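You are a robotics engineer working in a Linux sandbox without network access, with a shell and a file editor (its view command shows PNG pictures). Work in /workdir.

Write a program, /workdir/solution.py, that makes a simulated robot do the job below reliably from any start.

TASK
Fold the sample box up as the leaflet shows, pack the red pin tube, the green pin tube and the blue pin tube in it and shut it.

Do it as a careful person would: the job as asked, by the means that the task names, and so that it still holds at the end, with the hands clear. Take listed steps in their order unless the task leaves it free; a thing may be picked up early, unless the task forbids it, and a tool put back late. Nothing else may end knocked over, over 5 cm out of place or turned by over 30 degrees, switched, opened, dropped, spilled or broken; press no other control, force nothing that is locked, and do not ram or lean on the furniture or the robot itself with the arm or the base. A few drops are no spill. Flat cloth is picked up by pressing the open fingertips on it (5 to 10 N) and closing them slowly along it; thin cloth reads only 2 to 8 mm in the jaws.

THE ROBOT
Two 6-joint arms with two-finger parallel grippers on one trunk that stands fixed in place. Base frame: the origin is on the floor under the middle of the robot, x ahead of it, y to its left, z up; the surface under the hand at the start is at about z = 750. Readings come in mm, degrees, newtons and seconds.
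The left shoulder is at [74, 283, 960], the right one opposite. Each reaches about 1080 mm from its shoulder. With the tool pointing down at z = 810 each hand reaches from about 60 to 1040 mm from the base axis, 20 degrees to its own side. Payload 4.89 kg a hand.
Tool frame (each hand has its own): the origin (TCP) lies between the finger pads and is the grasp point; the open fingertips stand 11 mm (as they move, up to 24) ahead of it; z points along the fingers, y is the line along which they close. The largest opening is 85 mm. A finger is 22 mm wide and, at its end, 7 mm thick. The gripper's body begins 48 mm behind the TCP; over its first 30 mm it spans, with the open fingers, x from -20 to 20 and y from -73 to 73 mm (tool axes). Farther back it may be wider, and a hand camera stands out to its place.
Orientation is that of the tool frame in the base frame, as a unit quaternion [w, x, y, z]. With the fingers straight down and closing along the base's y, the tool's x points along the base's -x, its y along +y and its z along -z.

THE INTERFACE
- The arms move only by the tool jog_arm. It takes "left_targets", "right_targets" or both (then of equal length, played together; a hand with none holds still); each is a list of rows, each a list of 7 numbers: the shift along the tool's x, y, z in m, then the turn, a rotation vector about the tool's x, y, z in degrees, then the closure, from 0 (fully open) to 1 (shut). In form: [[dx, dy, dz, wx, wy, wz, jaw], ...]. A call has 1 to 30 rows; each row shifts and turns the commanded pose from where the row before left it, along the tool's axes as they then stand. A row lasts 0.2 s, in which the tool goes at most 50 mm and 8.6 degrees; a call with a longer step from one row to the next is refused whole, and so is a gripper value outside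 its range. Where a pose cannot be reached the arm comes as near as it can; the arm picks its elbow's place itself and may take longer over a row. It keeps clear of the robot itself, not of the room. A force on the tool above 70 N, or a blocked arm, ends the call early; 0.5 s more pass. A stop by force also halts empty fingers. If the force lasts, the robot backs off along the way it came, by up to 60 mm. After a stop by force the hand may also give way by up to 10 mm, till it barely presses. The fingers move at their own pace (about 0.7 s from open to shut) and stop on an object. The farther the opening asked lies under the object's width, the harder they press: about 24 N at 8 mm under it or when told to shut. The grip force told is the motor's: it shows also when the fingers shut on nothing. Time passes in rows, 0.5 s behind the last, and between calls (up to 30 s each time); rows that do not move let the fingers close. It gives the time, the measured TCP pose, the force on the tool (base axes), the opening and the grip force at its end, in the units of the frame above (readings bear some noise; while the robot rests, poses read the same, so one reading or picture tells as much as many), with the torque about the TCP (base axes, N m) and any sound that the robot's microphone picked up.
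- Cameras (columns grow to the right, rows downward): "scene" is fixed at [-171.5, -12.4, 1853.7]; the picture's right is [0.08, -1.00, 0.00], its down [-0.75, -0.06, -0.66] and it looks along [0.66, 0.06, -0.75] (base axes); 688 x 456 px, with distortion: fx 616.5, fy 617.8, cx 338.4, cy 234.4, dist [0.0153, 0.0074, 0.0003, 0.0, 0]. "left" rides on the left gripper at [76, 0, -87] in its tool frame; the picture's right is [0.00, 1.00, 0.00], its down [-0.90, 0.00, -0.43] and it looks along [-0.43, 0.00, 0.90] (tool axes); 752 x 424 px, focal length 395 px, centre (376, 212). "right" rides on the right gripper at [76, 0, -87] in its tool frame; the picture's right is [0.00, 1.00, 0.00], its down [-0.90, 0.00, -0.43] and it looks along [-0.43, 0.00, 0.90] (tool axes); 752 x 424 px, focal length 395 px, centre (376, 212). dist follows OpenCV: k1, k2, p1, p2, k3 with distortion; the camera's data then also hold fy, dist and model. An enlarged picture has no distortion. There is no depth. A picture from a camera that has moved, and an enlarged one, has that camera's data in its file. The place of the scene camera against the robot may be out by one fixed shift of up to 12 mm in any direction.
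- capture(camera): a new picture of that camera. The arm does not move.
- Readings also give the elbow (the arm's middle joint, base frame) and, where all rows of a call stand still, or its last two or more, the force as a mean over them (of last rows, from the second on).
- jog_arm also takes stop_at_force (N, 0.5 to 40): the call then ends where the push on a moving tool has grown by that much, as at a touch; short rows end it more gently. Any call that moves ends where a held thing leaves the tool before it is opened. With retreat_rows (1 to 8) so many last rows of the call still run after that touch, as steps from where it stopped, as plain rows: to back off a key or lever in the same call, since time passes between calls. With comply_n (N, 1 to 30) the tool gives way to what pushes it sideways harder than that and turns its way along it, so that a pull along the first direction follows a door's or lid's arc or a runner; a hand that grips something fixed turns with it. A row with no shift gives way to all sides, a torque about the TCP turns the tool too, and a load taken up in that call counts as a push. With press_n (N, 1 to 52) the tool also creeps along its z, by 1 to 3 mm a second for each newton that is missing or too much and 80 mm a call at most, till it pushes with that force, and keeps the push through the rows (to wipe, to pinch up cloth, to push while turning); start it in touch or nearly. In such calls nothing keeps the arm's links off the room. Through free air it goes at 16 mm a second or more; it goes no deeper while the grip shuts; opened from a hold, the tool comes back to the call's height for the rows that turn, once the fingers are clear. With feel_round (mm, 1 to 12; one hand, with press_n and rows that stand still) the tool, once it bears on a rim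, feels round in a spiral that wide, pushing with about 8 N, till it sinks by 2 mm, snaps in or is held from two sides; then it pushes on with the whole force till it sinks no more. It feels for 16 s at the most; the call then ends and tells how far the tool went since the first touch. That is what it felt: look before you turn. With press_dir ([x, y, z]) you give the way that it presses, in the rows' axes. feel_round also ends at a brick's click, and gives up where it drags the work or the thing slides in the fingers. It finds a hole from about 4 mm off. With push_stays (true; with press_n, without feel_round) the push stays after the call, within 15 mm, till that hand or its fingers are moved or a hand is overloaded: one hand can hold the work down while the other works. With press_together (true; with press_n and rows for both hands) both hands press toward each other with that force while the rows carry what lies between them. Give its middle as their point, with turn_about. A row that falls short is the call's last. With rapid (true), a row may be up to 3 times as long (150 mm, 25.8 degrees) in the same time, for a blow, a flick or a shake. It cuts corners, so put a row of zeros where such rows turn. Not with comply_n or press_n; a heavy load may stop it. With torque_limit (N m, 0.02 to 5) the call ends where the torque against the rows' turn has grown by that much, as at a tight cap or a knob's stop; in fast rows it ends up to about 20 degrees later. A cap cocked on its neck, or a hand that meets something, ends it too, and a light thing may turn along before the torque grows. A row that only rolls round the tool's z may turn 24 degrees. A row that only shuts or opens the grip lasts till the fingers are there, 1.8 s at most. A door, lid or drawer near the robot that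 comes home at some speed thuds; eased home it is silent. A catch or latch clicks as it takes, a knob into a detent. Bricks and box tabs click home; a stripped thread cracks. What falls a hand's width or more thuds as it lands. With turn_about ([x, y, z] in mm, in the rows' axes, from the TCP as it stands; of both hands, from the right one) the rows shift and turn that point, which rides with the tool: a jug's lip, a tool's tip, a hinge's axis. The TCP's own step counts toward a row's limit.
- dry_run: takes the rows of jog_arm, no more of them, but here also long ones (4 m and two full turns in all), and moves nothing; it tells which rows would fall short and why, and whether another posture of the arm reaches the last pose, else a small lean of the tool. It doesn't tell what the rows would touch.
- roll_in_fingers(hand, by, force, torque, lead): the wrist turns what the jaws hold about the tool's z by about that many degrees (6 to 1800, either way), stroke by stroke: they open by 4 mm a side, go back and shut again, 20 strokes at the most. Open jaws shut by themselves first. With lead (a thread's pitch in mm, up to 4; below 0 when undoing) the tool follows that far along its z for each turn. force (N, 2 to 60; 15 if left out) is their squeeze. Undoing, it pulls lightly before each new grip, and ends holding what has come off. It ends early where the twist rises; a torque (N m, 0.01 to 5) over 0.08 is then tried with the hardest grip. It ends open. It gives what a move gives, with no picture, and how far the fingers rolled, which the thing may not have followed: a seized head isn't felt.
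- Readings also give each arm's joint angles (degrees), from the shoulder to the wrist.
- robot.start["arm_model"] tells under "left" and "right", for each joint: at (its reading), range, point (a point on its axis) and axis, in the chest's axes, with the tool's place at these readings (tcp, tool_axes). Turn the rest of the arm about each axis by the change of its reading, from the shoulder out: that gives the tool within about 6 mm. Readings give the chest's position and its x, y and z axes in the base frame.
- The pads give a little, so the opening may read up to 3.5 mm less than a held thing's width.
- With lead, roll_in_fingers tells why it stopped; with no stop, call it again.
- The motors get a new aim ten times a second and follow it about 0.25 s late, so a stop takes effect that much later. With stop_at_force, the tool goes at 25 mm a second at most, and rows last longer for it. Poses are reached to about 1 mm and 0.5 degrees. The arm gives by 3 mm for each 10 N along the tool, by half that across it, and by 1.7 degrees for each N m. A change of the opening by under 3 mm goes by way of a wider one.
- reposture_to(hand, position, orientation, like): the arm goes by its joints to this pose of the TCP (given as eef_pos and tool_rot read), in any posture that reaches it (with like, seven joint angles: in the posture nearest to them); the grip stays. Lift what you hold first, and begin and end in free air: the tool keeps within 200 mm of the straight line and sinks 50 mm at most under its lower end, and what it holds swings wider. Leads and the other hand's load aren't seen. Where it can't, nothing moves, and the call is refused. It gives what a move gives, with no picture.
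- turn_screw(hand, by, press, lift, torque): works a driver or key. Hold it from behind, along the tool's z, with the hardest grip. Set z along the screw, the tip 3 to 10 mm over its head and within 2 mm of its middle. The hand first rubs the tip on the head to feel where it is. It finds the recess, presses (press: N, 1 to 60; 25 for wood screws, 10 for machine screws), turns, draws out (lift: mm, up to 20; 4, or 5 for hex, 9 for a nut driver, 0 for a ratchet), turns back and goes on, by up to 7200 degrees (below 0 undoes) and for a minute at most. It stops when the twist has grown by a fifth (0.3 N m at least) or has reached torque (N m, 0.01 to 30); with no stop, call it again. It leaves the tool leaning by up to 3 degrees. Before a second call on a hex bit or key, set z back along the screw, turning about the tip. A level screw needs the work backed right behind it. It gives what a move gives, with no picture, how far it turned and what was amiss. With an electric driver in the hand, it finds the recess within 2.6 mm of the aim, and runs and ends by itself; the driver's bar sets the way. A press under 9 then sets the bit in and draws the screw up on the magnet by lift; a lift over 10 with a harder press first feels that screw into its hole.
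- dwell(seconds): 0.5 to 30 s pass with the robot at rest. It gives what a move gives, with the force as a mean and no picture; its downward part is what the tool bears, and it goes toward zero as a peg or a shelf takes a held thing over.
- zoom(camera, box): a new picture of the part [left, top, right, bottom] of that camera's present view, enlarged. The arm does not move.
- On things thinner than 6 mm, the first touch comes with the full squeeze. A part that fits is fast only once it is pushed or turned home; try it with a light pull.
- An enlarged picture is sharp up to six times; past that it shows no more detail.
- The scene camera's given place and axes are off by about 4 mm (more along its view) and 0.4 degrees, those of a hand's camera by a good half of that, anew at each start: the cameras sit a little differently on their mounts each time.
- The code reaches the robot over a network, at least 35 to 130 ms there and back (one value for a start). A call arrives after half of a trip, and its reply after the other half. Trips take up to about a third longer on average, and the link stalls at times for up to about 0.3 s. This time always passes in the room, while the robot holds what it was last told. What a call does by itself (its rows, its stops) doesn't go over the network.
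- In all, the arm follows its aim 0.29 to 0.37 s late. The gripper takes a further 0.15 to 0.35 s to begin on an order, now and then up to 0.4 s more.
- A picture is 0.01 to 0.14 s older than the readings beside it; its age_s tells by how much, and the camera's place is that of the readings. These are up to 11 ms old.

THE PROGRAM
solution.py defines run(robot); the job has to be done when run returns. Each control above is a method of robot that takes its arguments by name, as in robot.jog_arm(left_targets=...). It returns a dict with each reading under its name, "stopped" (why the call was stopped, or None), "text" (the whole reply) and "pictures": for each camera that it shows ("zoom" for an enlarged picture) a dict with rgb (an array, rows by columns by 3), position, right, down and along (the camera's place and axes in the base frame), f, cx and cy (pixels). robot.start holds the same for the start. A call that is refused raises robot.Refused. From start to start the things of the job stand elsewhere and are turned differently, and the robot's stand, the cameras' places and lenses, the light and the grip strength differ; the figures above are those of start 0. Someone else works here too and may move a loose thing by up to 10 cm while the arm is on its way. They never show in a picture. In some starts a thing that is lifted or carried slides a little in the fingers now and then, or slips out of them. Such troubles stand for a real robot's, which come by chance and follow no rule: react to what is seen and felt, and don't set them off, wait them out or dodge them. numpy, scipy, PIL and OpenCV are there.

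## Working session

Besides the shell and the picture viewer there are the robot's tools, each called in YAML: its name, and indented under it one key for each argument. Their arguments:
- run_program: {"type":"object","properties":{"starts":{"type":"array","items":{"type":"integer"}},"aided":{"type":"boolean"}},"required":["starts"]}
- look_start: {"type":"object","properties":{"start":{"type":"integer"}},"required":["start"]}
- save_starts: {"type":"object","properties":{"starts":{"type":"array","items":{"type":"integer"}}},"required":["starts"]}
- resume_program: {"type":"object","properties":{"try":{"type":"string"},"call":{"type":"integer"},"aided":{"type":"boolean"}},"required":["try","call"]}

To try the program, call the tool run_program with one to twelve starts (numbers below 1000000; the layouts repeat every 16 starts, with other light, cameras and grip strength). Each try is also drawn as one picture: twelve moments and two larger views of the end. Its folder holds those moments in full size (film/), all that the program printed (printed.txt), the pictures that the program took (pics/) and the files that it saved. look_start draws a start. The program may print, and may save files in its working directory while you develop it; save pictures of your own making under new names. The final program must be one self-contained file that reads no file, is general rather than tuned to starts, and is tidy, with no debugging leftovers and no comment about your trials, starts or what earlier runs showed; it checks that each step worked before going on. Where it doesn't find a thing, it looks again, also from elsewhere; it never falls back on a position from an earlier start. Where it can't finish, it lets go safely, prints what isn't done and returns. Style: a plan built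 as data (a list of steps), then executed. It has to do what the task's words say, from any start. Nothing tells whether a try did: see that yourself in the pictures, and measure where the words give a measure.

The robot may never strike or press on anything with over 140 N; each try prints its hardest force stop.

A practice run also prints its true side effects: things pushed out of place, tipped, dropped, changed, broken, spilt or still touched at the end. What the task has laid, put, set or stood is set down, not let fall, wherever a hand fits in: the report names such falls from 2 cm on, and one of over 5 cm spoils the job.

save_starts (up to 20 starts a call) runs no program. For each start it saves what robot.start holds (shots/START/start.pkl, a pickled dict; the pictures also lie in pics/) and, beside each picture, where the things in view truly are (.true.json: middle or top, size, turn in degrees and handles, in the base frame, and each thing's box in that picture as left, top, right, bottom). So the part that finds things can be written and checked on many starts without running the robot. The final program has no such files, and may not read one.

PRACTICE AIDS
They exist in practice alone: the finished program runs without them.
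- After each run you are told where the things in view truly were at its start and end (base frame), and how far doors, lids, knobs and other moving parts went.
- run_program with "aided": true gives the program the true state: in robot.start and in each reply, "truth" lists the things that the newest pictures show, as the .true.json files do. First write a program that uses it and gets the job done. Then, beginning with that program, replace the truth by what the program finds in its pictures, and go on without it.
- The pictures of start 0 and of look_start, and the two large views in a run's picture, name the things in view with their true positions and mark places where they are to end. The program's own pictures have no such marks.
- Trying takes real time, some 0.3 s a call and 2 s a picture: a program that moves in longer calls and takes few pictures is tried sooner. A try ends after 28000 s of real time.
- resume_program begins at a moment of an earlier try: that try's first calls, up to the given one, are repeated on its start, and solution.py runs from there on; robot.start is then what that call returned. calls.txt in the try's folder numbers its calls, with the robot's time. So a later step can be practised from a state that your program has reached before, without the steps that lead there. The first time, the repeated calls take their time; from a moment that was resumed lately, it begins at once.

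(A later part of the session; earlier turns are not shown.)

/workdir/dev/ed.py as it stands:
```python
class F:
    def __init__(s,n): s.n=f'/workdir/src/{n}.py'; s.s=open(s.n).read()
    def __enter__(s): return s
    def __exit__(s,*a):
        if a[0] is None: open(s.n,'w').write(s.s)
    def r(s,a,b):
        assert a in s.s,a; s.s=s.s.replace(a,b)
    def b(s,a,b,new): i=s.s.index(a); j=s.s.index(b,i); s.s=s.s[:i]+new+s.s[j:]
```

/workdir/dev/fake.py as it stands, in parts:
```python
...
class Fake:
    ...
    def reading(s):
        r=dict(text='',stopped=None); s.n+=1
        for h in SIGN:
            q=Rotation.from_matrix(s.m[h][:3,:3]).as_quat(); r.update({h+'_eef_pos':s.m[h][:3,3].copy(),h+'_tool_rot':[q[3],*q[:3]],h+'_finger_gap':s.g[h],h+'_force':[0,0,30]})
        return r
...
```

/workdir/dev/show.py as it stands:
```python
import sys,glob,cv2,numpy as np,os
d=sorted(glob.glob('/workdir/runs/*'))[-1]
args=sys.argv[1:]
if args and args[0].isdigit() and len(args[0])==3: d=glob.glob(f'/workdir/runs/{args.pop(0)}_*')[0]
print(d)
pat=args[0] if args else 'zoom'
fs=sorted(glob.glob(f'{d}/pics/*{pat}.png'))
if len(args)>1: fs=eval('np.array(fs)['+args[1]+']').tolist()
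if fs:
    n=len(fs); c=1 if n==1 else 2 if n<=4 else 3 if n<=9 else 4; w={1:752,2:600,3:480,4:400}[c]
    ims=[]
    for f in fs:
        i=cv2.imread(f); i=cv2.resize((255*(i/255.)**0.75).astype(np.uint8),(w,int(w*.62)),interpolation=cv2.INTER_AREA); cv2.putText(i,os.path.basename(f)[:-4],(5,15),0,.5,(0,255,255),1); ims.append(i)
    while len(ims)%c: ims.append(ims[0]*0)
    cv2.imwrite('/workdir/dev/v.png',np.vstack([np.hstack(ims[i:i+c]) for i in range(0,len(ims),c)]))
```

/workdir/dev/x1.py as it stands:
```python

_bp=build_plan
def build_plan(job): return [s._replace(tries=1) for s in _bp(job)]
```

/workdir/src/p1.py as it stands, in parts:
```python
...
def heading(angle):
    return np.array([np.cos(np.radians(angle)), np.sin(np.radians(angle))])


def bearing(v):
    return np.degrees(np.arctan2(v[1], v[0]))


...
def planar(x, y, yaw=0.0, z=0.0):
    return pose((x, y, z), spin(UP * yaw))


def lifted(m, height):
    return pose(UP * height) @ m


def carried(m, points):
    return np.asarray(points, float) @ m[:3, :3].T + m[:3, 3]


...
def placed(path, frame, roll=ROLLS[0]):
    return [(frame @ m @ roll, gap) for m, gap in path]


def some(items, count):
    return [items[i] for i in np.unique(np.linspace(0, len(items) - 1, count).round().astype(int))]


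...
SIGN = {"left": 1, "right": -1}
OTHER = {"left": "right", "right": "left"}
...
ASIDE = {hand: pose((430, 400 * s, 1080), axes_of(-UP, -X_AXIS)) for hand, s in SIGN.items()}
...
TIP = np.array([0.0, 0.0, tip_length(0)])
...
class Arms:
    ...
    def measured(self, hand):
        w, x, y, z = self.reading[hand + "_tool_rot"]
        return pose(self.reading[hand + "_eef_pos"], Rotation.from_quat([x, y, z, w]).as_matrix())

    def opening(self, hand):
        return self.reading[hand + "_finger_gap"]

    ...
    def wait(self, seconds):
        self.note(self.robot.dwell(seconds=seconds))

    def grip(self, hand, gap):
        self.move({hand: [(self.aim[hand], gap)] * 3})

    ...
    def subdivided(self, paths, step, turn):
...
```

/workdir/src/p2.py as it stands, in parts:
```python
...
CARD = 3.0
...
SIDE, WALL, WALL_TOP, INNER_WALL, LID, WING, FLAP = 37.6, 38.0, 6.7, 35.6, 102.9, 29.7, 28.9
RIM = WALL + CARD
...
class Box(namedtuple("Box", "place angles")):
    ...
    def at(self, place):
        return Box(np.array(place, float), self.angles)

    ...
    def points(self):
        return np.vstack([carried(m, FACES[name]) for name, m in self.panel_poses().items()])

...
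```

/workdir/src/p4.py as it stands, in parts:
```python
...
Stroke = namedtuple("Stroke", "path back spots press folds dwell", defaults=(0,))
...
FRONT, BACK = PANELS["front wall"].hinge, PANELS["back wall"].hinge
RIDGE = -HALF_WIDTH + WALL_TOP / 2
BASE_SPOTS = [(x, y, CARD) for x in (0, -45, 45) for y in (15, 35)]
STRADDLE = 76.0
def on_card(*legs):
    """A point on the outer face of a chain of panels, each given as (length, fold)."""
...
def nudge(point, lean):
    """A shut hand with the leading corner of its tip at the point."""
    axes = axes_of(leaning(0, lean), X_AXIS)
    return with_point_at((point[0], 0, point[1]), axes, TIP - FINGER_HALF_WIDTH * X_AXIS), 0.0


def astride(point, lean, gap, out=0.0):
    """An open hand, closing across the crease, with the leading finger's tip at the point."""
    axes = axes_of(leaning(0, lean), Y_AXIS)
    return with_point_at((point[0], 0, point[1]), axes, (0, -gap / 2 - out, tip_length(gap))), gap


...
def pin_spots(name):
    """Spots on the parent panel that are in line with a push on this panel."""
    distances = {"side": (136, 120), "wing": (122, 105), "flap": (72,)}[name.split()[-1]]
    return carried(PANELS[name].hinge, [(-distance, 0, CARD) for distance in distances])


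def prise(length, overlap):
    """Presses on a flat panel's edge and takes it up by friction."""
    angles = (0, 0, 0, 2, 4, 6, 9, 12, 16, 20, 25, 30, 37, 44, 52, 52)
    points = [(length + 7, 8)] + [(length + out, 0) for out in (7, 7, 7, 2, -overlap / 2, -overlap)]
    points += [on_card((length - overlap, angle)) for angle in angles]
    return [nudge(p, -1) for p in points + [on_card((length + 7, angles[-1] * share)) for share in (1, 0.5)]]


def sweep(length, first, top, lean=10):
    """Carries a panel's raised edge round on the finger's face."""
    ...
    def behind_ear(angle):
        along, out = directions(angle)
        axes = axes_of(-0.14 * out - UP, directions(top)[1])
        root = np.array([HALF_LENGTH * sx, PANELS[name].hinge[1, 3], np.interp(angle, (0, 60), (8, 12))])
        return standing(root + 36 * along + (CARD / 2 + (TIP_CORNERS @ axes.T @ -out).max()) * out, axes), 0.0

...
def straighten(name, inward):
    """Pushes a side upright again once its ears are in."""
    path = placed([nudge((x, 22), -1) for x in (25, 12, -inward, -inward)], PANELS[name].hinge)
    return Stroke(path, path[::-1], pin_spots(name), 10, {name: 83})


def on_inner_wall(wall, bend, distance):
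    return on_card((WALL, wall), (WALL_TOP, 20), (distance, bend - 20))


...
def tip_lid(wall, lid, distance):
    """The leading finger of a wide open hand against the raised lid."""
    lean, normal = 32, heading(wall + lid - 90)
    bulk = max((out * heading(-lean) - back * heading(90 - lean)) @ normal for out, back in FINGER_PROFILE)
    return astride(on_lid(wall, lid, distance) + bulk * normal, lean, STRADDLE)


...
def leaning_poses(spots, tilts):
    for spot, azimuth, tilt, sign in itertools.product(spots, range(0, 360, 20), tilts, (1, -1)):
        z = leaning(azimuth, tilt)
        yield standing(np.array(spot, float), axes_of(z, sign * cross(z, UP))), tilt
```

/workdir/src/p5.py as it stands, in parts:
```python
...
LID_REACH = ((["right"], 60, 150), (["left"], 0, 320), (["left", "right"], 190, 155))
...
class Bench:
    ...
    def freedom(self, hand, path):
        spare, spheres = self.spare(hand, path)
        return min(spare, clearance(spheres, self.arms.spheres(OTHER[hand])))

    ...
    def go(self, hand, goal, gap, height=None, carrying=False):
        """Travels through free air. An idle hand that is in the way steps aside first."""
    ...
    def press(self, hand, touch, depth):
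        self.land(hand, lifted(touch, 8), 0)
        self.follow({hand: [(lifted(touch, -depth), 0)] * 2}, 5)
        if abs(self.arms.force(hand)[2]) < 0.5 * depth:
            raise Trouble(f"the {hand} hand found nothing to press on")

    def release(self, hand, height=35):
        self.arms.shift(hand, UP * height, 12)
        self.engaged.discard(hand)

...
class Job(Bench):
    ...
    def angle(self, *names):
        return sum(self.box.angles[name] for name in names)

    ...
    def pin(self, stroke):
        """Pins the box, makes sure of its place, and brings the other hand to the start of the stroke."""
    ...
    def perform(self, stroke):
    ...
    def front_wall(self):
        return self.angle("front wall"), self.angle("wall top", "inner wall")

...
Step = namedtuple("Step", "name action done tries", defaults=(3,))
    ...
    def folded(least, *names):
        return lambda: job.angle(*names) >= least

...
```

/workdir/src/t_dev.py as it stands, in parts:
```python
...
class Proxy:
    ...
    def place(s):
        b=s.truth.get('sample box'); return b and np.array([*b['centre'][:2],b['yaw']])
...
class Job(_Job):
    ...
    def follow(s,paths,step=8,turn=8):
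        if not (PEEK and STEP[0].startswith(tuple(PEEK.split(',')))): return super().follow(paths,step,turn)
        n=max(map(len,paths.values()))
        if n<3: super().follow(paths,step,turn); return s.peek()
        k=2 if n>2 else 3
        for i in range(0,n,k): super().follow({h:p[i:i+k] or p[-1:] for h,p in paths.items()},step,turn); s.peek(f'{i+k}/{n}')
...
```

View /workdir/dev/v.png

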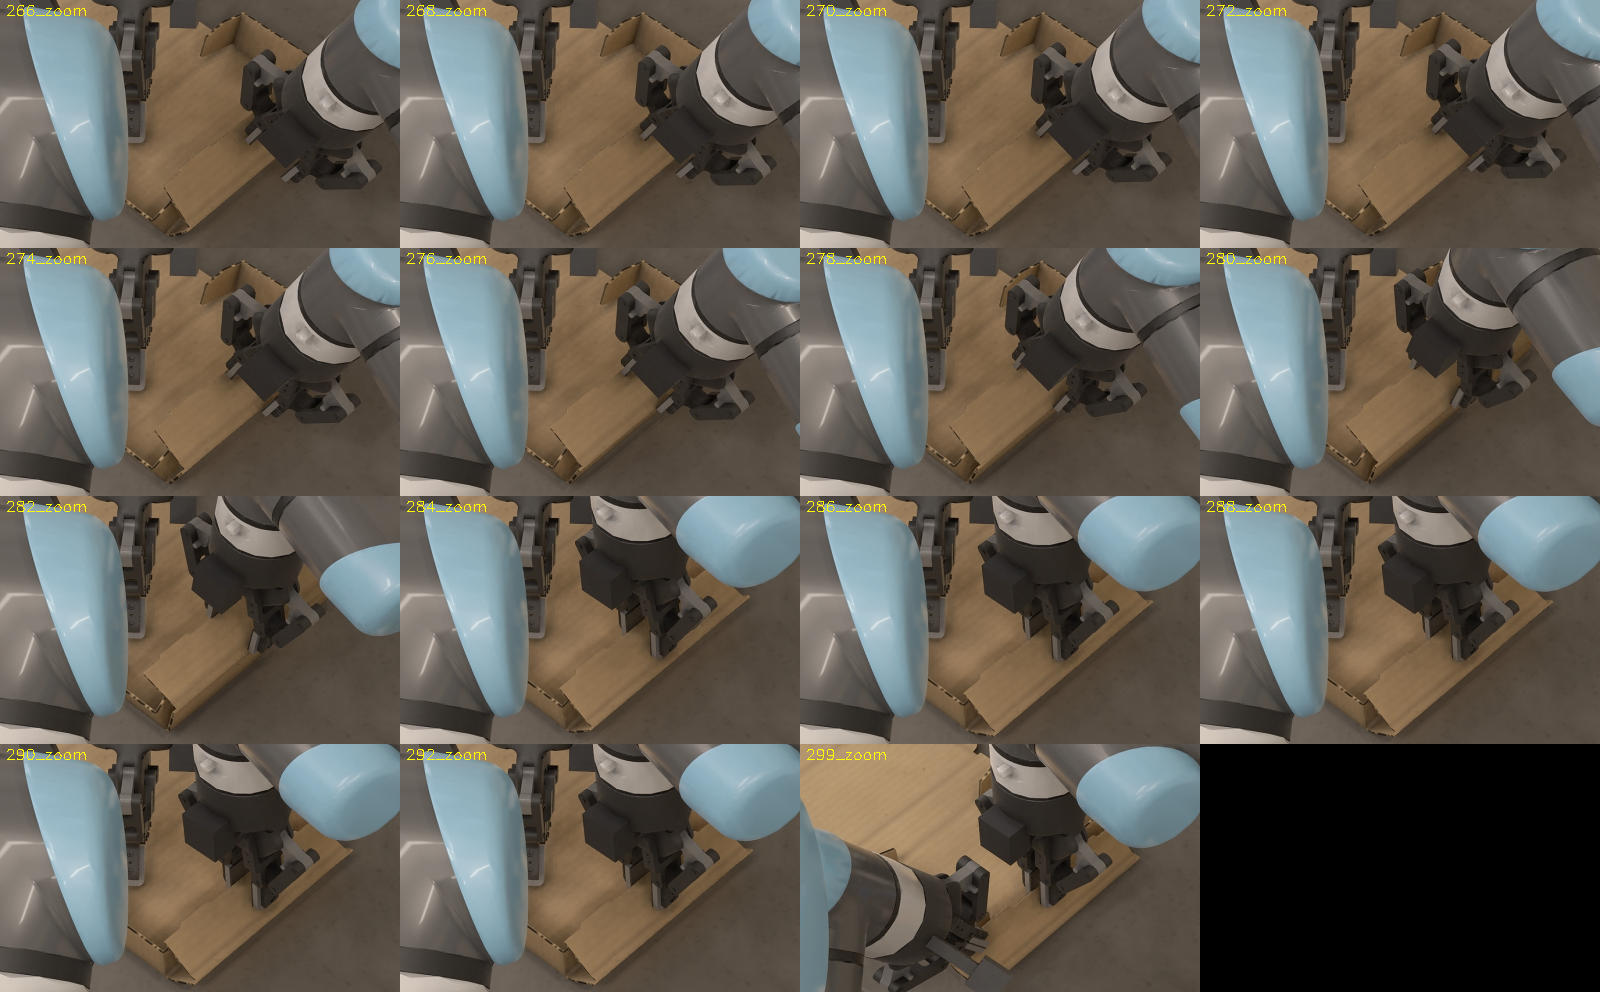

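```bash
cd /workdir/dev; cat > /tmp/e.py <<'EOF'
import sys; sys.path.insert(0,'/workdir/dev')
from ed import F
with F('p4') as f:
    f.b('def on_inner_wall','def on_lid','''def on_inner_wall(wall, bend, distance):
    return on_card((WALL, wall), (WALL_TOP, bend / 2), (distance, bend / 2))


def raise_front_wall(wall, bend, attempt):
    """Stands the front wall up by its inner wall, then creases that over the ears."""
    firm = np.clip(bend + 28, 60, 100)
    path = [nudge((95, 5), 10), nudge((78, 5), 10), nudge((70, 11), 20)]
    if wall + bend < 18:
        bent = WALL + WALL_TOP / 2
        path = placed(prise(INNER_WALL + WALL_TOP / 2, 9 + min(attempt, 2)), planar(bent, 0)) + path
    elif wall > 10:
        path = [nudge(on_inner_wall(wall, firm, 25) + (30, 0), 30)]
    stages = [*np.linspace((wall + 3, firm), (89, max(firm, 70)), 14), *((89, b) for b in (80, 90, 100, 105))]
    path += [nudge(on_inner_wall(*stage, 25), np.clip(168 - sum(stage), -18, 30)) for stage in stages]
    back = path[:-8:-1] + [nudge((45, 65), 20)]
    return Stroke(placed(path, FRONT), placed(back, FRONT), BASE_SPOTS, 18,
                  {"front wall": 50, "wall top": 27, "inner wall": 27}, 6)


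def spanning(lead, rear, squeeze=0.0):
    """An open hand with a fingertip at each of two points."""
    gap, lean = np.linalg.norm(rear - lead), -bearing(rear - lead)
    return astride(lead + squeeze / 2 * heading(-lean), lean, gap - squeeze)


def roll_front_wall(wall):
    """The rear finger stands the creased wall up and backs it while the other rolls the inner wall down."""
    def backing(rear, gap):
        return spanning(rear + gap * heading(120), rear)

    rears = [on_card((26, angle)) for angle in np.linspace(max(wall - 8, 22), 90, 10)]
    path = [backing(rear, 68) for rear in [np.array([52, rears[0][1]])] + rears]
    path += [backing(rears[-1], gap) for gap in (68, 62, 56, 50, 45, 42, 42)]
    for bend in range(50, 176, 5):
        rear = np.array([1, np.interp(bend, (50, 175), (27, 17))])
        path.append(spanning(on_inner_wall(90, bend, 22), rear, np.interp(bend, (70, 130), (0, 5))))
    path += [astride((-WALL_TOP / 2, 17), 0, 0)] * 7
    return Stroke(placed(path, FRONT), placed(path[::-2], FRONT), BASE_SPOTS, 16,
                  {"front wall": 90, "wall top": 90, "inner wall": 90})


''')
with F('p5') as f:
    f.b('        stroke = gather_front_wall','    # moving the box','''        stroke = roll_front_wall(self.angle("front wall"))
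        worker, roll = self.pin(stroke)
        holder, frame = OTHER[worker], self.box.frame
        self.box, self.arms.clicks = self.box.folded(stroke.folds), 0
        self.follow({worker: placed(stroke.path, frame, roll)})
        if self.arms.clicks < 2 and abs(self.arms.opening(worker) - 3 * CARD) < 2:
            self.release(holder)
            spots = [(x, RIDGE, RIM + 5) for x in (-78, 78)]
            ridge = max((frame @ m for m, _ in leaning_poses(spots, (32,))),
                        key=lambda m: min(self.freedom(holder, [(m, 0), (lifted(m, 50), 0)]), 10)
                        - 30 * abs(m[:3, 2] @ frame[:3, 1]))
            self.press(holder, ridge, 22)
            for gap in (9, 0, 9, 12):
                if self.arms.clicks < 2:
                    self.arms.grip(worker, gap)
                    self.arms.wait(1)
            self.release(holder, 40)
            self.go(holder, ASIDE[holder], 0)
        elif self.arms.clicks < 2:
            self.follow({worker: placed(stroke.back, frame, roll)}, 15)
        self.arms.grip(worker, 60)
        self.release(worker, 70)
        self.release(holder)

''')
    f.b('        Step("roll the front wall over','        *(Step(f"pack','''        Step("stand the front wall up", lambda n: job.perform(raise_front_wall(*job.front_wall(), n)),
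             lambda: min(job.front_wall()) >= 30),
        Step("roll the front wall over the ears and lock its tabs", job.lock_front_wall,
             folded(250, "front wall", "wall top", "inner wall"), 4),
''')
EOF
python3 /tmp/e.py
sed -i 's/k=2 if n>2 else 3/k=4 if n>20 else 2/' ../src/t_dev.py
./mk true "resume=037_start7:crease the inner" "as=stand the front wall up" stop=pack peek=stand,roll extra=x1.py
```

```text
037_start7 call 192 stand the front wall up
```

resume_program:
  try: "037_start7"
  call: 192
  aided: true

```text
start 7: the program ran to its end; ended at 601 s after 52 calls; force stops 0; side effects: none; picture: runs/043_start7/film.png
truly, at the start (base frame, mm): sample box middle [779.0, 189.0, 751.0], turned -141.0 degrees; red pin tube middle [476.0, 39.0, 760.0], turned -165.0 degrees; sample box inside top [780.0, 188.0, 753.0], turned -141.0 degrees; green pin tube middle [583.0, -50.0, 760.0], turned 16.0 degrees; blue pin tube middle [650.0, -162.0, 760.0], turned -142.0 degrees; sample box inner wall middle [704.0, 283.0, 751.0], turned to 0.0 degrees (shut 90.0, open 0.0); sample box wall top middle [718.0, 266.0, 751.0], turned to -0.0 degrees (shut 90.0, open 0.0); sample box front wall middle [732.0, 249.0, 751.0], turned to -0.0 degrees (shut 90.0, open 0.0); sample box left front ear middle [821.0, 321.0, 751.0], turned to 0.0 degrees (shut 90.0, open 0.0); sample box right front ear middle [641.0, 177.0, 751.0], turned to 0.0 degrees (shut 90.0, open 0.0); sample box left side middle [870.0, 262.0, 751.0], turned to 0.0 degrees (shut 90.0, open 0.0); sample box right side middle [689.0, 117.0, 751.0], turned to 0.0 degrees (shut 90.0, open 0.0); sample box back wall middle [827.0, 130.0, 751.0], turned to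 -0.0 degrees (shut 90.0, open 0.0); sample box left back ear middle [916.0, 203.0, 751.0], turned to 0.0 degrees (shut 90.0, open 0.0); sample box right back ear middle [736.0, 59.0, 751.0], turned to 0.0 degrees (shut 90.0, open 0.0); sample box right lid wing middle [790.0, 7.0, 751.0], turned to 0.0 degrees (shut 90.0, open 0.0)
truly, at the end (base frame, mm): sample box middle [690.0, 122.0, 751.0], turned -45.0 degrees; red pin tube middle [481.0, -12.0, 760.0], turned 136.0 degrees; sample box inside top [691.0, 123.0, 753.0], turned -45.0 degrees; green pin tube middle [504.0, -104.0, 760.0], turned -44.0 degrees; blue pin tube middle [650.0, -162.0, 760.0], turned -142.0 degrees; sample box left side middle [619.0, 192.0, 770.0], turned to 79.0 degrees (shut 90.0, open 0.0); sample box left back ear middle [671.0, 214.0, 774.0], turned to 92.8 degrees (shut 90.0, open 0.0); sample box left front ear middle [597.0, 137.0, 775.0], turned to 85.3 degrees (shut 90.0, open 0.0); sample box left lid wing middle [720.0, 302.0, 752.0], turned to 0.0 degrees (shut 90.0, open 0.0)
truly, parts that move: sample box inner wall turns from 90 (shut) to 0 (open) degrees: 0 at the start, 0 to 16.3 on the way, 16.2 at the end; sample box wall top turns from 90 (shut) to 0 (open) degrees: -0 at the start, -0 to 9 on the way, 2 at the end; sample box front wall turns from 90 (shut) to 0 (open) degrees: -0 at the start, -0.1 to 3.8 on the way, 0.1 at the end; sample box left front ear turns from 90 (shut) to 0 (open) degrees: 0 at the start, 0 to 85.4 on the way, 85.3 at the end; sample box right front ear turns from 90 (shut) to 0 (open) degrees: 0 at the start, 0 to 84 on the way, 83.9 at the end; sample box left side turns from 90 (shut) to 0 (open) degrees: 0 at the start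, 0 to 79 on the way, 79 at the end; sample box right side turns from 90 (shut) to 0 (open) degrees: 0 at the start, 0 to 79.6 on the way, 79.6 at the end; sample box back wall turns from 90 (shut) to 0 (open) degrees: -0 at the start, -0 to 0.3 on the way, 0.1 at the end
```

```bash
cd /workdir/dev; ./l 043_start7 | sed -E 's/ ?[RL]BE-?[0-9]+//g; s/\.0//g'; python3 show.py zoom 6::2
```

```text
## 193 stand the front wall up
 cast 2 right [0 15 6] lean 120 40
 peek 199 RS80 RFE84 LS79 LFE85 [688 120 -45] [[-13, -1, 42], [0, -0, 0]] [0.1, 85.2]
 peek 204 4/46 RS80 RFE84 LS79 LFE85 [689 120 -45] [[-9, -2, 41], [-0, 0, -1]] [0.1, 0]
 peek 206 8/46 RS80 RFE84 LS79 LFE85 [692 122 -45] [[1, 4, 38], [-14, -15, 6]] [0.1, 0]
 peek 208 12/46 RS80 RFE84 LS79 LFE85 [692 123 -45] [[1, 4, 39], [-10, -12, 1]] [0.1, 0]
 peek 210 16/46 FW3 WT2 RS80 RFE84 LS79 LFE85 [692 123 -45] [[2, 4, 38], [-10, -10, 1]] [0.1, 0]
 peek 212 20/46 FW4 WT9 IW8 RS80 RFE84 LS79 LFE85 [692 123 -45] [[2, 5, 38], [-13, -14, 4]] [0.1, 0]
 peek 214 24/46 WT3 IW6 RS80 RFE84 LS79 LFE85 [693 123 -45] [[2, 5, 38], [0, -1, -0]] [0.1, 0]
 peek 216 28/46 WT6 IW9 RS80 RFE84 LS79 LFE85 [693 123 -45] [[2, 4, 38], [-8, -9, 0]] [0.1, 0]
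 peek 218 32/46 WT2 IW16 RS80 RFE84 LS79 LFE85 [693 123 -45] [[2, 4, 38], [-1, 0, 0]] [0.1, 0]
 peek 220 36/46 WT2 IW16 RS80 RFE84 LS79 LFE85 [693 123 -45] [[4, 4, 39], [-0, 0, -0]] [0.1, 0]
 peek 222 40/46 WT2 IW16 RS80 RFE84 LS79 LFE85 [693 123 -45] [[2, 4, 40], [0, 0, 1]] [0.1, 0]
 peek 224 44/46 WT2 IW16 RS80 RFE84 LS79 LFE85 [693 123 -45] [[2, 4, 40], [1, -0, 0]] [0.1, 0]
 peek 226 48/46 WT2 IW16 RS80 RFE84 LS79 LFE85 [693 123 -45] [[2, 4, 38], [-1, -0, 1]] [0.1, 0]
 peek 229 2/8 WT2 IW16 RS80 RFE84 LS79 LFE85 [693 123 -45] [[2, 4, 39], [-0, -1, 1]] [0.1, 0]
 peek 231 4/8 WT2 IW16 RS80 RFE84 LS79 LFE85 [693 123 -45] [[1, 4, 38], [-0, 0, -0]] [0.1, 0]
 peek 233 6/8 WT2 IW16 RS80 RFE84 LS79 LFE85 [693 123 -45] [[3, 5, 38], [0, -0, -0]] [0.1, 0]
 peek 235 8/8 WT2 IW16 RS80 RFE84 LS79 LFE85 [693 123 -45] [[2, 3, 37], [0, 0, 0]] [0.1, 0]
 look 242 t593 [690.2 123.4 -44.8] WT2 IW16 RS80 RFE84 LS79 LFE85 err [0.2 1.4 0.2] 
/workdir/runs/043_start7
```

```bash
cd /workdir/dev; cat > /tmp/e.py <<'EOF'
import sys; sys.path.insert(0,'/workdir/dev')
from ed import F
with F('p4') as f:
    f.b('# One hand pins','DOWN =','''# One hand pins the card at one of the spots, aiming press mm too deep. The other follows the legs (paths),
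# waits for dwell seconds and takes the way back. After that the creases should stand as in folds.
Stroke = namedtuple("Stroke", "legs back spots press folds dwell", defaults=(0,))

''')
    f.b('def prise(length, overlap):','def sweep','''def prise(length, attempt):
    """Legs that press on a flat panel's edge and take it up by friction, with a fresh bite half way."""
    radius, legs = length - 7.5 - min(attempt, 2), []
    for angles in ((2, 4, 6, 9, 12, 16, 20, 25, 30), (3, 7, 12, 18, 24, 30, 36, 42, 48)):
        push = [(length + 7, 8)] + [(length + 7, 0)] * 3 + [(x, 0) for x in (length + 2, length - 3, radius, radius)]
        lift = [on_card((radius, angle)) for angle in (0, 0, *angles, angles[-1])]
        legs += [push, lift + [(length + 7, lift[-1][1])]]
    return [[nudge(point, -1) for point in leg] for leg in legs]


''')
    f.b('    path = prise(length, 8.5','def swing_ear','''    legs = prise(length, attempt) * int(now < 22) + [sweep(length, np.clip(now - 20, 15, 50), top)]
    back = sweep(length, rest - 30, top)[-2::-1]
    return Stroke([placed(leg, hinge) for leg in legs], placed(back, hinge), pin_spots(name), 16, {name: rest}, dwell)


''')
    f.r('Stroke([behind_ear(angle) for angle in (*np.arange(-45, top, 10), top, top, top)],','Stroke([[behind_ear(angle) for angle in (*np.arange(-45, top, 10), top, top, top)]],')
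    f.r('Stroke(path, path[::-1]','Stroke([path], path[::-1]')
    f.b('    path = [nudge((95, 5), 10)','def spanning','''    stages = [*np.linspace((wall + 3, firm), (89, max(firm, 70)), 14), *((89, b) for b in (80, 90, 100, 105))]
    path = [nudge(on_inner_wall(*stage, 25), np.clip(168 - sum(stage), -12, 30)) for stage in stages]
    if wall > 12:
        legs = [placed(path[:1], planar(30, 0))]
    else:
        length = INNER_WALL + WALL_TOP / 2
        legs = prise(length, attempt) * int(wall + bend < 22) + [sweep(length, 15, 55)]
        legs = [placed(leg, planar(WALL + WALL_TOP / 2, 0)) for leg in legs]
    back = path[:-8:-1] + [nudge((45, 65), 20)]
    return Stroke([placed(leg, FRONT) for leg in legs + [path]], placed(back, FRONT), BASE_SPOTS, 18,
                  {"front wall": 50, "wall top": 27, "inner wall": 27}, 6)


''')
    f.r('Stroke(placed(path, FRONT), placed(path[::-2]','Stroke([placed(path, FRONT)], placed(path[::-2]')
    f.r('Stroke(path, path[:-12:-1]','Stroke([path], path[:-12:-1]')
    f.r('Stroke(placed([tip_lid(*stage) for stage in stages], BACK), []','Stroke([placed([tip_lid(*stage) for stage in stages], BACK)], []')
with F('p5') as f:
    f.r('some(stroke.path, 14)','some(sum(stroke.legs[:-1], [])[:4:3] + stroke.legs[-1], 14)')
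    f.r('placed(stroke.path, self.box.frame, roll)[0]','placed(stroke.legs[0], self.box.frame, roll)[0]')
    f.b('    def perform','        if stroke.dwell','''    def draw(self, stroke, worker, roll):
        """Follows the legs of a stroke. The box goes along as far as the pinning hand gives way."""
        self.box = self.box.folded(stroke.folds)
        for leg in stroke.legs:
            before = carried(self.arms.measured(OTHER[worker]), TIP)
            self.follow({worker: placed(leg, self.box.frame, roll)})
            give = carried(self.arms.measured(OTHER[worker]), TIP) - before
            self.box = self.box.at(self.box.place + give * (1, 1, 0))

    def perform(self, stroke):
        worker, roll = self.pin(stroke)
        self.draw(stroke, worker, roll)
''')
    f.r('placed(stroke.back, frame, roll)}, 15)\n        self.go','placed(stroke.back, self.box.frame, roll)}, 15)\n        self.go')
    f.r('''        self.box, self.arms.clicks = self.box.folded(stroke.folds), 0
        self.follow({worker: placed(stroke.path, frame, roll)})
''','''        self.arms.clicks = 0
        self.draw(stroke, worker, roll)
''')
    f.r('placed(stroke.path, self.box.frame, roll)}, 15)','placed(stroke.legs[0], self.box.frame, roll)}, 15)')
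with F('t_dev') as f:
    f.r("r.place(),[s.arms.force","r.place()-s.box.place,[s.arms.force")
EOF
python3 /tmp/e.py; grep -n "stroke.path" ../src/*.py
./mk true "resume=037_start7:crease the inner" "as=stand the front wall up" stop=pack peek=stand,roll extra=x1.py
```

```text
037_start7 call 192 stand the front wall up
```

resume_program:
  try: "037_start7"
  call: 192
  aided: true

```text
start 7: the program ran to its end; ended at 708 s after 157 calls; force stops 0; side effects: none; picture: runs/044_start7/film.png
truly, at the start (base frame, mm): sample box middle [779.0, 189.0, 751.0], turned -141.0 degrees; red pin tube middle [476.0, 39.0, 760.0], turned -165.0 degrees; sample box inside top [780.0, 188.0, 753.0], turned -141.0 degrees; green pin tube middle [583.0, -50.0, 760.0], turned 16.0 degrees; blue pin tube middle [650.0, -162.0, 760.0], turned -142.0 degrees; sample box inner wall middle [704.0, 283.0, 751.0], turned to 0.0 degrees (shut 90.0, open 0.0); sample box wall top middle [718.0, 266.0, 751.0], turned to -0.0 degrees (shut 90.0, open 0.0); sample box front wall middle [732.0, 249.0, 751.0], turned to -0.0 degrees (shut 90.0, open 0.0); sample box left front ear middle [821.0, 321.0, 751.0], turned to 0.0 degrees (shut 90.0, open 0.0); sample box right front ear middle [641.0, 177.0, 751.0], turned to 0.0 degrees (shut 90.0, open 0.0); sample box left side middle [870.0, 262.0, 751.0], turned to 0.0 degrees (shut 90.0, open 0.0); sample box right side middle [689.0, 117.0, 751.0], turned to 0.0 degrees (shut 90.0, open 0.0); sample box back wall middle [827.0, 130.0, 751.0], turned to -0.0 degrees (shut 90.0, open 0.0); sample box left back ear middle [916.0, 203.0, 751.0], turned to 0.0 degrees (shut 90.0, open 0.0); sample box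 right back ear middle [736.0, 59.0, 751.0], turned to 0.0 degrees (shut 90.0, open 0.0); sample box right lid wing middle [790.0, 7.0, 751.0], turned to 0.0 degrees (shut 90.0, open 0.0)
truly, at the end (base frame, mm): sample box middle [694.0, 125.0, 751.0], turned -46.0 degrees; red pin tube middle [481.0, -12.0, 760.0], turned 136.0 degrees; sample box inside top [695.0, 126.0, 753.0], turned -46.0 degrees; green pin tube middle [504.0, -104.0, 760.0], turned -44.0 degrees; blue pin tube middle [650.0, -162.0, 760.0], turned -142.0 degrees; sample box left side middle [626.0, 196.0, 771.0], turned to 84.4 degrees (shut 90.0, open 0.0); sample box left back ear middle [678.0, 216.0, 772.0], turned to 92.7 degrees (shut 90.0, open 0.0); sample box left front ear middle [602.0, 141.0, 773.0], turned to 85.4 degrees (shut 90.0, open 0.0)
truly, parts that move: sample box inner wall turns from 90 (shut) to 0 (open) degrees: 0 at the start, 0 to 118.6 on the way, 67.2 at the end; sample box wall top turns from 90 (shut) to 0 (open) degrees: -0 at the start, -0 to 41.9 on the way, 21.9 at the end; sample box front wall turns from 90 (shut) to 0 (open) degrees: -0 at the start, -0.3 to 102.8 on the way, 59.1 at the end; sample box left front ear turns from 90 (shut) to 0 (open) degrees: 0 at the start, 0 to 140.7 on the way, 85.4 at the end; sample box right front ear turns from 90 (shut) to 0 (open) degrees: 0 at the start, 0 to 147.5 on the way, 85.2 at the end; sample box left side turns from 90 (shut) to 0 (open) degrees: 0 at the start, 0 to 85.1 on the way, 84.4 at the end; sample box right side turns from 90 (shut) to 0 (open) degrees: 0 at the start, 0 to 85.3 on the way, 85 at the end; sample box back wall turns from 90 (shut) to 0 (open) degrees: -0 at the start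, -0 to 1.3 on the way, 0.2 at the end
```

```bash
cd /workdir/dev; ./l 044_start7 | sed -E 's/ ?([RL]BE|RS|RFE)-?[0-9]+//g; s/\.0//g'; python3 show.py zoom 6::2
```

```text
## 193 stand the front wall up
 cast 14 right [-0 35 6] lean 80 40
 peek 199 LS79 LFE85 [-0.1 -1.8 -0.4] [[-10, 0, 44], [-0, -0, -2]] [0.1, 85.2]
 peek 204 2/8 LS79 LFE85 [0.9 -1.8 -0.4] [[-8, -0, 42], [0, -1, 0]] [0.1, 0]
 peek 206 4/8 LS79 LFE85 [0.9 -1.8 -0.4] [[-9, 0, 43], [-0, 1, 0]] [0.1, 0]
 peek 208 6/8 LS79 LFE85 [0.9 -1.8 -0.4] [[-8, 1, 42], [-8, -9, 4]] [0.1, 0]
 peek 210 8/8 LS79 LFE85 [2.9 0.2 -0.4] [[-1, 3, 41], [-12, -14, 5]] [0.1, 0]
 peek 212 2/13 LS79 LFE85 [2.3 -0.4 -0.4] [[2, 7, 40], [-17, -17, 6]] [0.1, 0]
 peek 214 4/13 LS79 LFE85 [2.3 -0.4 -0.4] [[2, 6, 39], [-13, -14, 1]] [0.1, 0]
 peek 216 6/13 LS79 LFE85 [2.3 -0.4 -0.4] [[2, 7, 39], [-14, -11, 1]] [0.1, 0]
 peek 218 8/13 FW2 WT2 IW2 LS79 LFE85 [3.3 -0.4 -0.4] [[4, 6, 39], [-12, -11, 1]] [0.1, 0]
 peek 220 10/13 FW3 WT6 IW5 LS79 LFE85 [3.3 -0.4 -0.4] [[4, 7, 38], [-15, -13, 2]] [0.1, 0]
 peek 222 12/13 FW3 WT8 IW8 LS79 LFE85 [3.3 0.6 -0.4] [[4, 8, 39], [-15, -15, 3]] [0.1, 0]
 peek 224 14/13 LS79 LFE85 [3.3 0.6 -0.4] [[4, 8, 40], [0, 0, 0]] [0.1, 0]
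 peek 226 2/8 LS79 LFE85 [0.7 -0.9 -0.4] [[4, 7, 40], [0, 0, 0]] [0.1, 0]
 peek 228 4/8 LS79 LFE85 [0.7 -1.9 -0.4] [[5, 6, 40], [-0, 0, -0]] [0.1, 0]
 peek 230 6/8 LS79 LFE85 [0.7 -1.9 -0.4] [[5, 7, 38], [-8, -10, 1]] [0.1, 0]
 peek 232 8/8 LS79 LFE85 [0.7 -0.9 -0.4] [[6, 7, 39], [-17, -20, 8]] [0.1, 0]
 peek 234 2/13 LS79 LFE85 [1.7 -1 -0.4] [[6, 8, 38], [-16, -17, 7]] [0.1, 0]
 peek 236 4/13 LS79 LFE85 [1.7 -1 -0.4] [[6, 8, 38], [-15, -16, 0]] [0.1, 0]
 peek 238 6/13 FW2 WT4 IW4 LS79 LFE85 [1.7 -1 -0.4] [[7, 10, 37], [-16, -17, 1]] [0.1, 0]
 peek 240 8/13 WT12 IW11 LS79 LFE85 [1.7 0 -0.4] [[8, 9, 38], [-15, -17, 5]] [0.1, 0]
 peek 242 10/13 WT15 IW22 LS79 LFE85 [1.7 0 -0.4] [[9, 10, 38], [-15, -16, 9]] [0.1, 0]
 peek 244 12/13 WT14 IW34 LS79 LFE85 [1.7 0 -0.4] [[7, 9, 37], [-13, -12, 12]] [0.1, 0]
 peek 246 14/13 WT2 IW13 LS79 LFE85 [1.7 -1 -0.4] [[7, 8, 38], [1, 0, 0]] [0.1, 0]
 peek 248 2/8 WT2 IW13 LS79 LFE85 [0.6 -1.9 -0.4] [[6, 9, 38], [-2, -5, 1]] [0.1, 0]
 peek 250 4/8 WT5 IW20 LS79 LFE85 [0.6 -1.9 -0.4] [[7, 8, 38], [-10, -9, 4]] [0.1, 0]
 peek 252 6/8 FW6 WT11 IW27 LS79 LFE85 [0.6 -1.9 -0.4] [[6, 8, 39], [-5, -6, 1]] [0.1, 0]
 peek 254 8/8 FW10 WT14 IW31 LS79 LFE85 [0.6 -1.9 -0.4] [[6, 8, 39], [-5, -5, 2]] [0.1, 0]
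 peek 256 2/18 FW19 WT13 IW27 LS79 LFE85 [0.9 -1.6 -0.4] [[6, 8, 39], [-4, -3, -1]] [0.1, 0]
 peek 258 4/18 FW35 WT11 IW25 LS79 LFE85 [0.9 -1.6 -0.4] [[6, 8, 39], [-3, -3, -0]] [0.1, 0]
 peek 260 6/18 FW50 WT11 IW24 LS79 LFE85 [0.9 -1.6 -0.4] [[6, 8, 38], [-3, -3, 2]] [0.1, 0]
 peek 262 8/18 FW66 WT10 IW22 LS79 LFE85 [0.9 -1.6 -0.4] [[6, 7, 38], [-2, -2, 1]] [0.1, 0]
 peek 264 10/18 FW80 WT9 IW21 LS79 LFE87 [0.9 -1.6 -0.4] [[6, 7, 38], [-1, -2, 2]] [0.1, 0]
 peek 266 12/18 FW93 WT10 IW21 LS79 LFE106 [0.9 -1.6 -0.4] [[6, 7, 38], [-2, -3, 1]] [0.1, 0]
 peek 268 14/18 FW101 WT15 IW28 LS71 LFE137 [0.9 -1.6 -0.4] [[6, 6, 39], [-3, -2, 3]] [0.1, 0]
 peek 270 16/18 FW103 WT27 IW32 LS70 LFE141 [0.9 -1.6 -0.4] [[6, 5, 40], [0, 0, 8]] [0.1, 0]
 peek 272 18/18 FW102 WT40 IW32 LS70 LFE137 [0.9 -1.6 -0.4] [[5, 6, 37], [0, 2, 12]] [0.1, 0]
 peek 275 2/8 FW101 WT42 IW32 LS70 LFE137 [0.2 -1.1 -0.4] [[5, 6, 40], [1, 3, 8]] [0.1, 0]
 peek 277 4/8 FW99 WT35 IW24 LS70 LFE122 [0.2 -1.1 -0.4] [[5, 7, 39], [-1, -1, 3]] [0.1, 0]
 peek 279 6/8 FW92 WT29 IW20 LS69 LFE100 [0.2 -1.1 -0.4] [[4, 7, 39], [-0, -1, 1]] [0.1, 0]
 peek 281 8/8 FW59 WT22 IW16 LS69 LFE85 [0.2 -2.1 -0.4] [[5, 6, 40], [1, 0, 0]] [0.1, 0]
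 look 289 t617 [690.9 124.1 -45 ] FW58 WT22 IW16 LS69 LFE85 err [-0.1 2.1 0 ] 
## 289 roll the front wall over the ears and lock its tabs
 cast 25 right [45 35 6] lean 140 40
 peek 294 FW58 WT22 IW16 LS69 [0.1 -2.1 -0 ] [[-8, -0, 30], [0, 0, 0]] [0, 85.3]
 peek 300 4/51 FW59 WT22 IW16 LFE85 [1.1 -1.1 -0 ] [[-6, -0, 30], [-1, 0, 0]] [0, 67.9]
 peek 302 8/51 FW75 WT22 IW16 LS69 LFE85 [1.1 -1.1 -0 ] [[-6, -2, 30], [0, -1, -2]] [0, 68.6]
 peek 304 12/51 FW86 WT22 IW16 LS69 LFE88 [1.1 -1.1 -0 ] [[-5, 0, 29], [-1, -2, -1]] [0, 68.6]
 peek 306 16/51 FW90 WT25 IW17 LS70 LFE94 [1.1 -1.1 -0 ] [[-4, -1, 30], [-1, -1, 0]] [0, 44.7]
 peek 308 20/51 FW91 WT27 IW22 LS70 LFE96 [1.1 -1.1 -0 ] [[-4, 0, 29], [-1, -2, 3]] [0, 39.2]
 peek 310 24/51 FW94 WT34 IW25 LS73 LFE105 [1.1 -1.1 -0 ] [[-3, -0, 30], [1, 2, 4]] [0, 41.2]
 peek 312 28/51 FW95 WT38 IW32 LS74 LFE108 [1.1 -1.1 -0 ] [[-4, 0, 30], [2, 1, 10]] [0, 33.7]
 ! 313 stopped in row 4 (right hand): the held thing left the tool; the commanded pose is now the measured one [[-1.3, 0.6, 4], [-0.5, -2.4, 1.1]]
 peek 314 32/51 FW94 WT32 IW46 LS75 LFE106 [3.1 -0.1 -0 ] [[-1, 1, 4], [-0, -2, 1]] [0, 41.9]
 peek 316 36/51 FW92 WT22 IW85 LS77 LFE94 [3.1 -0.1 -0 ] [[-0, 2, 3], [-0, -4, 24]] [0, 22.5]
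 peek 318 40/51 FW91 WT18 IW100 LS78 LFE92 [3.1 -0.1 -0 ] [[1, 1, 3], [-0, 1, 28]] [0, 20]
 peek 320 44/51 FW89 WT21 IW106 LS80 LFE89 [3.1 -0.1 -0 ] [[1, 1, 4], [4, 2, 31]] [0, 18.7]
 peek 322 48/51 FW89 WT25 IW110 LS81 LFE89 [3.1 -0.1 -0 ] [[1, 1, 3], [5, 3, 29]] [0, 17.9]
 peek 324 52/51 FW89 WT26 IW114 LS82 LFE89 [3.1 -0.1 -0 ] [[-0, 1, 5], [5, 2, 29]] [0, 16.3]
 peek 326 4/26 FW90 WT28 IW119 LS83 LFE89 [1.7 -0.9 -0 ] [[0, 1, 3], [2, 1, 28]] [0, 14.3]
 peek 328 8/26 FW87 WT32 IW109 LS85 LFE89 [1.7 -0.9 -1 ] [[1, 0, 3], [-1, 2, 2]] [0, 22.4]
 peek 330 12/26 FW81 WT26 IW86 LS85 LFE88 [1.7 0.1 -1 ] [[1, 2, 4], [-2, -2, -1]] [0, 32.3]
 peek 332 16/26 FW78 WT22 IW67 LS85 LFE88 [2.7 0.1 -1 ] [[0, 1, 4], [-2, -1, -1]] [0, 38.6]
 peek 334 20/26 FW77 WT22 IW67 LS84 LFE87 [2.7 0.1 -1 ] [[1, 1, 4], [-2, -1, -2]] [0, 62.3]
 peek 336 24/26 FW59 WT22 IW67 LS84 LFE85 [2.7 0.1 -1 ] [[1, 2, 4], [-0, -0, -1]] [0, 68]
 peek 338 28/26 FW59 WT22 IW67 LFE85 [2.7 0.1 -1 ] [[1, 2, 4], [0, 0, 0]] [0, 68]
 look 347 t700 [694.4 126.5 -45.9] FW59 WT22 IW67 LS84 LFE85 err [0.4 1.5 0.1] 
/workdir/runs/044_start7
```

```bash
cd /workdir/dev; python3 show.py zoom -17:-5:2
```

```text
/workdir/runs/044_start7
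```

View /workdir/dev/v.png

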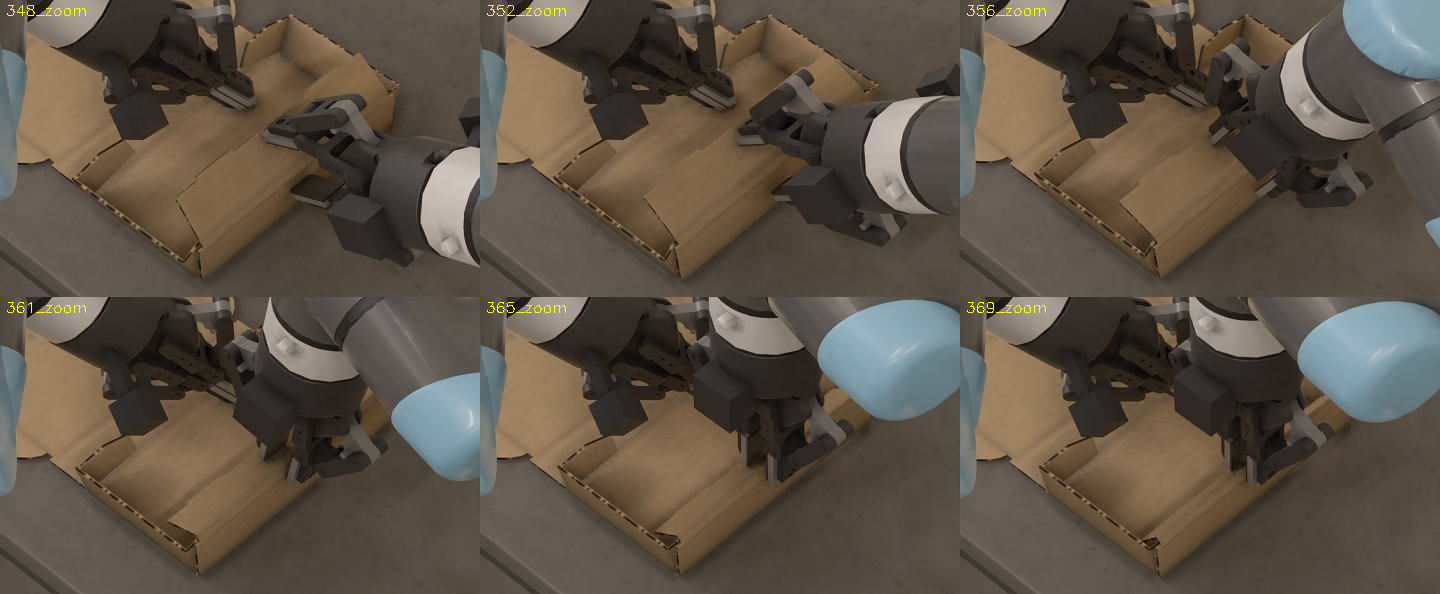

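```bash
cd /workdir/dev; cat > /tmp/e.py <<'EOF'
import sys; sys.path.insert(0,'/workdir/dev')
from ed import F
with F('p1') as f:
    f.b('            done, why = 30','        return True','''            why = self.reading["stopped"]
            if not why:
                rows = rows[30:]
                continue
            idle = {hand: (self.aim[hand], self.gap[hand]) for hand in SIGN}
            self.aim = {hand: self.measured(hand) for hand in SIGN}
            if carrying or "left the tool" not in why:
                return False
            rest = rows[int((re.findall(r"row (\\d+)", why) or [30])[0]):] or rows[-1:]
            rows = self.subdivided({hand: [row.get(hand, idle[hand]) for row in rest] for hand in SIGN}, step, turn)
''')
    f.r('''"""Play the hands' paths together. Returns whether they were followed to the end."""''','''"""Plays the hands' paths together. Returns whether they were followed to the end.

        Card that slides out from between the fingers stops the robot; unless carrying, the paths then go on.
        """''')
with F('p4') as f:
    f.r('((2, 4, 6, 9, 12, 16, 20, 25, 30), (3, 7, 12, 18, 24, 30, 36, 42, 48))','((3, 6, 9, 12, 16, 20, 25, 30, 36, 42), (3, 7, 12, 18, 24, 30, 36, 42, 48, 54))')
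    f.b('def raise_front_wall','def spanning','''def raise_front_wall(wall, bend, attempt):
    """Takes up the inner wall, creases it, and lifts the front wall by it."""
    length = INNER_WALL + WALL_TOP / 2
    legs = prise(length, attempt) * int(2 * wall + bend < 22) + [sweep(length, 15, 100)]
    legs = [placed(leg, FRONT @ planar(WALL + WALL_TOP / 2, 0)) for leg in legs]
    arc = [nudge(on_card((51, angle)), min(angle - 30, 30)) for angle in np.linspace(45, 88 + 4 * attempt, 10)]
    legs[-1] += placed(arc, FRONT)
    return Stroke(legs, placed([arc[-3], nudge((30, 48), 30), nudge((55, 48), 30)], FRONT), BASE_SPOTS, 17,
                  {"front wall": 35, "wall top": 15, "inner wall": 35}, 4)


''')
    f.b('def roll_front_wall','def on_lid','''def roll_front_wall(wall, bend):
    """The rear finger stands the creased wall up and backs it while the other rolls the inner wall down."""
    def backing(rear, gap, lean=60):
        return spanning(rear + gap * heading(180 - lean), rear)

    wide = 68 if bend > 48 else 40
    rears = [on_card((26, angle)) for angle in np.linspace(max(wall - 8, 22), 87, 10)]
    path = [backing(rear, wide) for rear in [np.array([130 - wide, rears[0][1]])] + rears + rears[-1:]]
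    path += [backing(rears[-1], gap) for gap in np.linspace(wide, 36, 8).clip(40)]
    leads = [(-19, 60), (-23, 56), (-26, 52), (-28, 47)] + [(-29, z) for z in range(43, 10, -4)]
    path += [spanning(np.array(lead), np.array([2.5, np.interp(lead[1], (11, 60), (13, 27))])) for lead in leads]
    path += [backing(np.array([2.5, 13]), gap, 0) for gap in (31, 31, 31, 31, 28, 24, 20, 17, 14, 12)]
    back = path[::-2]
    path += [astride((-WALL_TOP / 2, 13), 0, 0)] * 9
    return Stroke([placed(path, FRONT)], placed(back, FRONT), BASE_SPOTS, 16,
                  {"front wall": 90, "wall top": 90, "inner wall": 90})


''')
    f.b('def spanning','def roll_front','''def spanning(lead, rear):
    """An open hand with a fingertip at each of two points."""
    return astride(lead, -bearing(rear - lead), np.linalg.norm(rear - lead))


''')
    f.b('def on_inner_wall','def raise_front','')
    f.r('return astride(front, -bearing(rear - front), STRADDLE)','return astride(front, -bearing(rear - front), STRADDLE)')
    f.r('pin_spots(name), 10, {name: 83})','pin_spots(name), 10, {name: 85}, 5)')
with F('p5') as f:
    f.r('roll_front_wall(self.angle("front wall"))','roll_front_wall(*self.front_wall())')
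    f.r('lambda: min(job.front_wall()) >= 30)','folded(20, "front wall"))')
    f.r('"name action done tries", defaults=(3,))','"name action done tries if_needed", defaults=(3, False))')
    f.r('if job.box_seen and step.done():','if (attempt or step.if_needed) and job.box_seen and step.done():')
    f.r('TRAY_REACH), 6)','TRAY_REACH), 6, True)')
    f.r('partial(job.at_station, LID_REACH))','partial(job.at_station, LID_REACH), 3, True)')
    f.r('straighten(name, 1 + 2 * n)','straighten(name, 2 + n)')
EOF
python3 /tmp/e.py
sed -i 's/        if n<3: super/        if n<16 and "stand" in STEP[0] or n<3: super/' ../src/t_dev.py
./mk true "resume=037_start7:crease the inner" "as=straighten the left side" stop=pack peek=stand,roll extra=x1.py
```

```text
037_start7 call 192 straighten the left side
```

resume_program:
  try: "037_start7"
  call: 192
  aided: true

```text
start 7: the program ran to its end; ended at 733 s after 93 calls; force stops 0; side effects: none; picture: runs/045_start7/film.png
truly, at the start (base frame, mm): sample box middle [779.0, 189.0, 751.0], turned -141.0 degrees; red pin tube middle [476.0, 39.0, 760.0], turned -165.0 degrees; sample box inside top [780.0, 188.0, 753.0], turned -141.0 degrees; green pin tube middle [583.0, -50.0, 760.0], turned 16.0 degrees; blue pin tube middle [650.0, -162.0, 760.0], turned -142.0 degrees; sample box inner wall middle [704.0, 283.0, 751.0], turned to 0.0 degrees (shut 90.0, open 0.0); sample box wall top middle [718.0, 266.0, 751.0], turned to -0.0 degrees (shut 90.0, open 0.0); sample box front wall middle [732.0, 249.0, 751.0], turned to -0.0 degrees (shut 90.0, open 0.0); sample box left front ear middle [821.0, 321.0, 751.0], turned to 0.0 degrees (shut 90.0, open 0.0); sample box right front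 ear middle [641.0, 177.0, 751.0], turned to 0.0 degrees (shut 90.0, open 0.0); sample box left side middle [870.0, 262.0, 751.0], turned to 0.0 degrees (shut 90.0, open 0.0); sample box right side middle [689.0, 117.0, 751.0], turned to 0.0 degrees (shut 90.0, open 0.0); sample box back wall middle [827.0, 130.0, 751.0], turned to -0.0 degrees (shut 90.0, open 0.0); sample box left back ear middle [916.0, 203.0, 751.0], turned to 0.0 degrees (shut 90.0, open 0.0); sample box right back ear middle [736.0, 59.0, 751.0], turned to 0.0 degrees (shut 90.0, open 0.0); sample box right lid wing middle [790.0, 7.0, 751.0], turned to 0.0 degrees (shut 90.0, open 0.0)
truly, at the end (base frame, mm): sample box middle [693.0, 121.0, 751.0], turned -45.0 degrees; red pin tube middle [481.0, -13.0, 760.0], turned 135.0 degrees; sample box inside top [695.0, 122.0, 753.0], turned -45.0 degrees; green pin tube middle [504.0, -104.0, 760.0], turned -44.0 degrees; blue pin tube middle [650.0, -162.0, 760.0], turned -142.0 degrees; sample box left side middle [624.0, 191.0, 771.0], turned to 84.6 degrees (shut 90.0, open 0.0); sample box left back ear middle [677.0, 212.0, 772.0], turned to 92.8 degrees (shut 90.0, open 0.0); sample box left front ear middle [602.0, 136.0, 772.0], turned to 85.3 degrees (shut 90.0, open 0.0)
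truly, parts that move: sample box inner wall turns from 90 (shut) to 0 (open) degrees: 0 at the start, 0 to 73.7 on the way, 38.7 at the end; sample box wall top turns from 90 (shut) to 0 (open) degrees: -0 at the start, -0 to 16.3 on the way, 4.1 at the end; sample box front wall turns from 90 (shut) to 0 (open) degrees: -0 at the start, -0.1 to 62.4 on the way, 32.8 at the end; sample box left front ear turns from 90 (shut) to 0 (open) degrees: 0 at the start, 0 to 85.4 on the way, 85.3 at the end; sample box right front ear turns from 90 (shut) to 0 (open) degrees: 0 at the start, 0 to 85.1 on the way, 84 at the end; sample box left side turns from 90 (shut) to 0 (open) degrees: 0 at the start, 0 to 92.4 on the way, 84.6 at the end; sample box right side turns from 90 (shut) to 0 (open) degrees: 0 at the start, 0 to 92.5 on the way, 85.2 at the end; sample box back wall turns from 90 (shut) to 0 (open) degrees: -0 at the start, -0 to 0.3 on the way, 0.1 at the end
```

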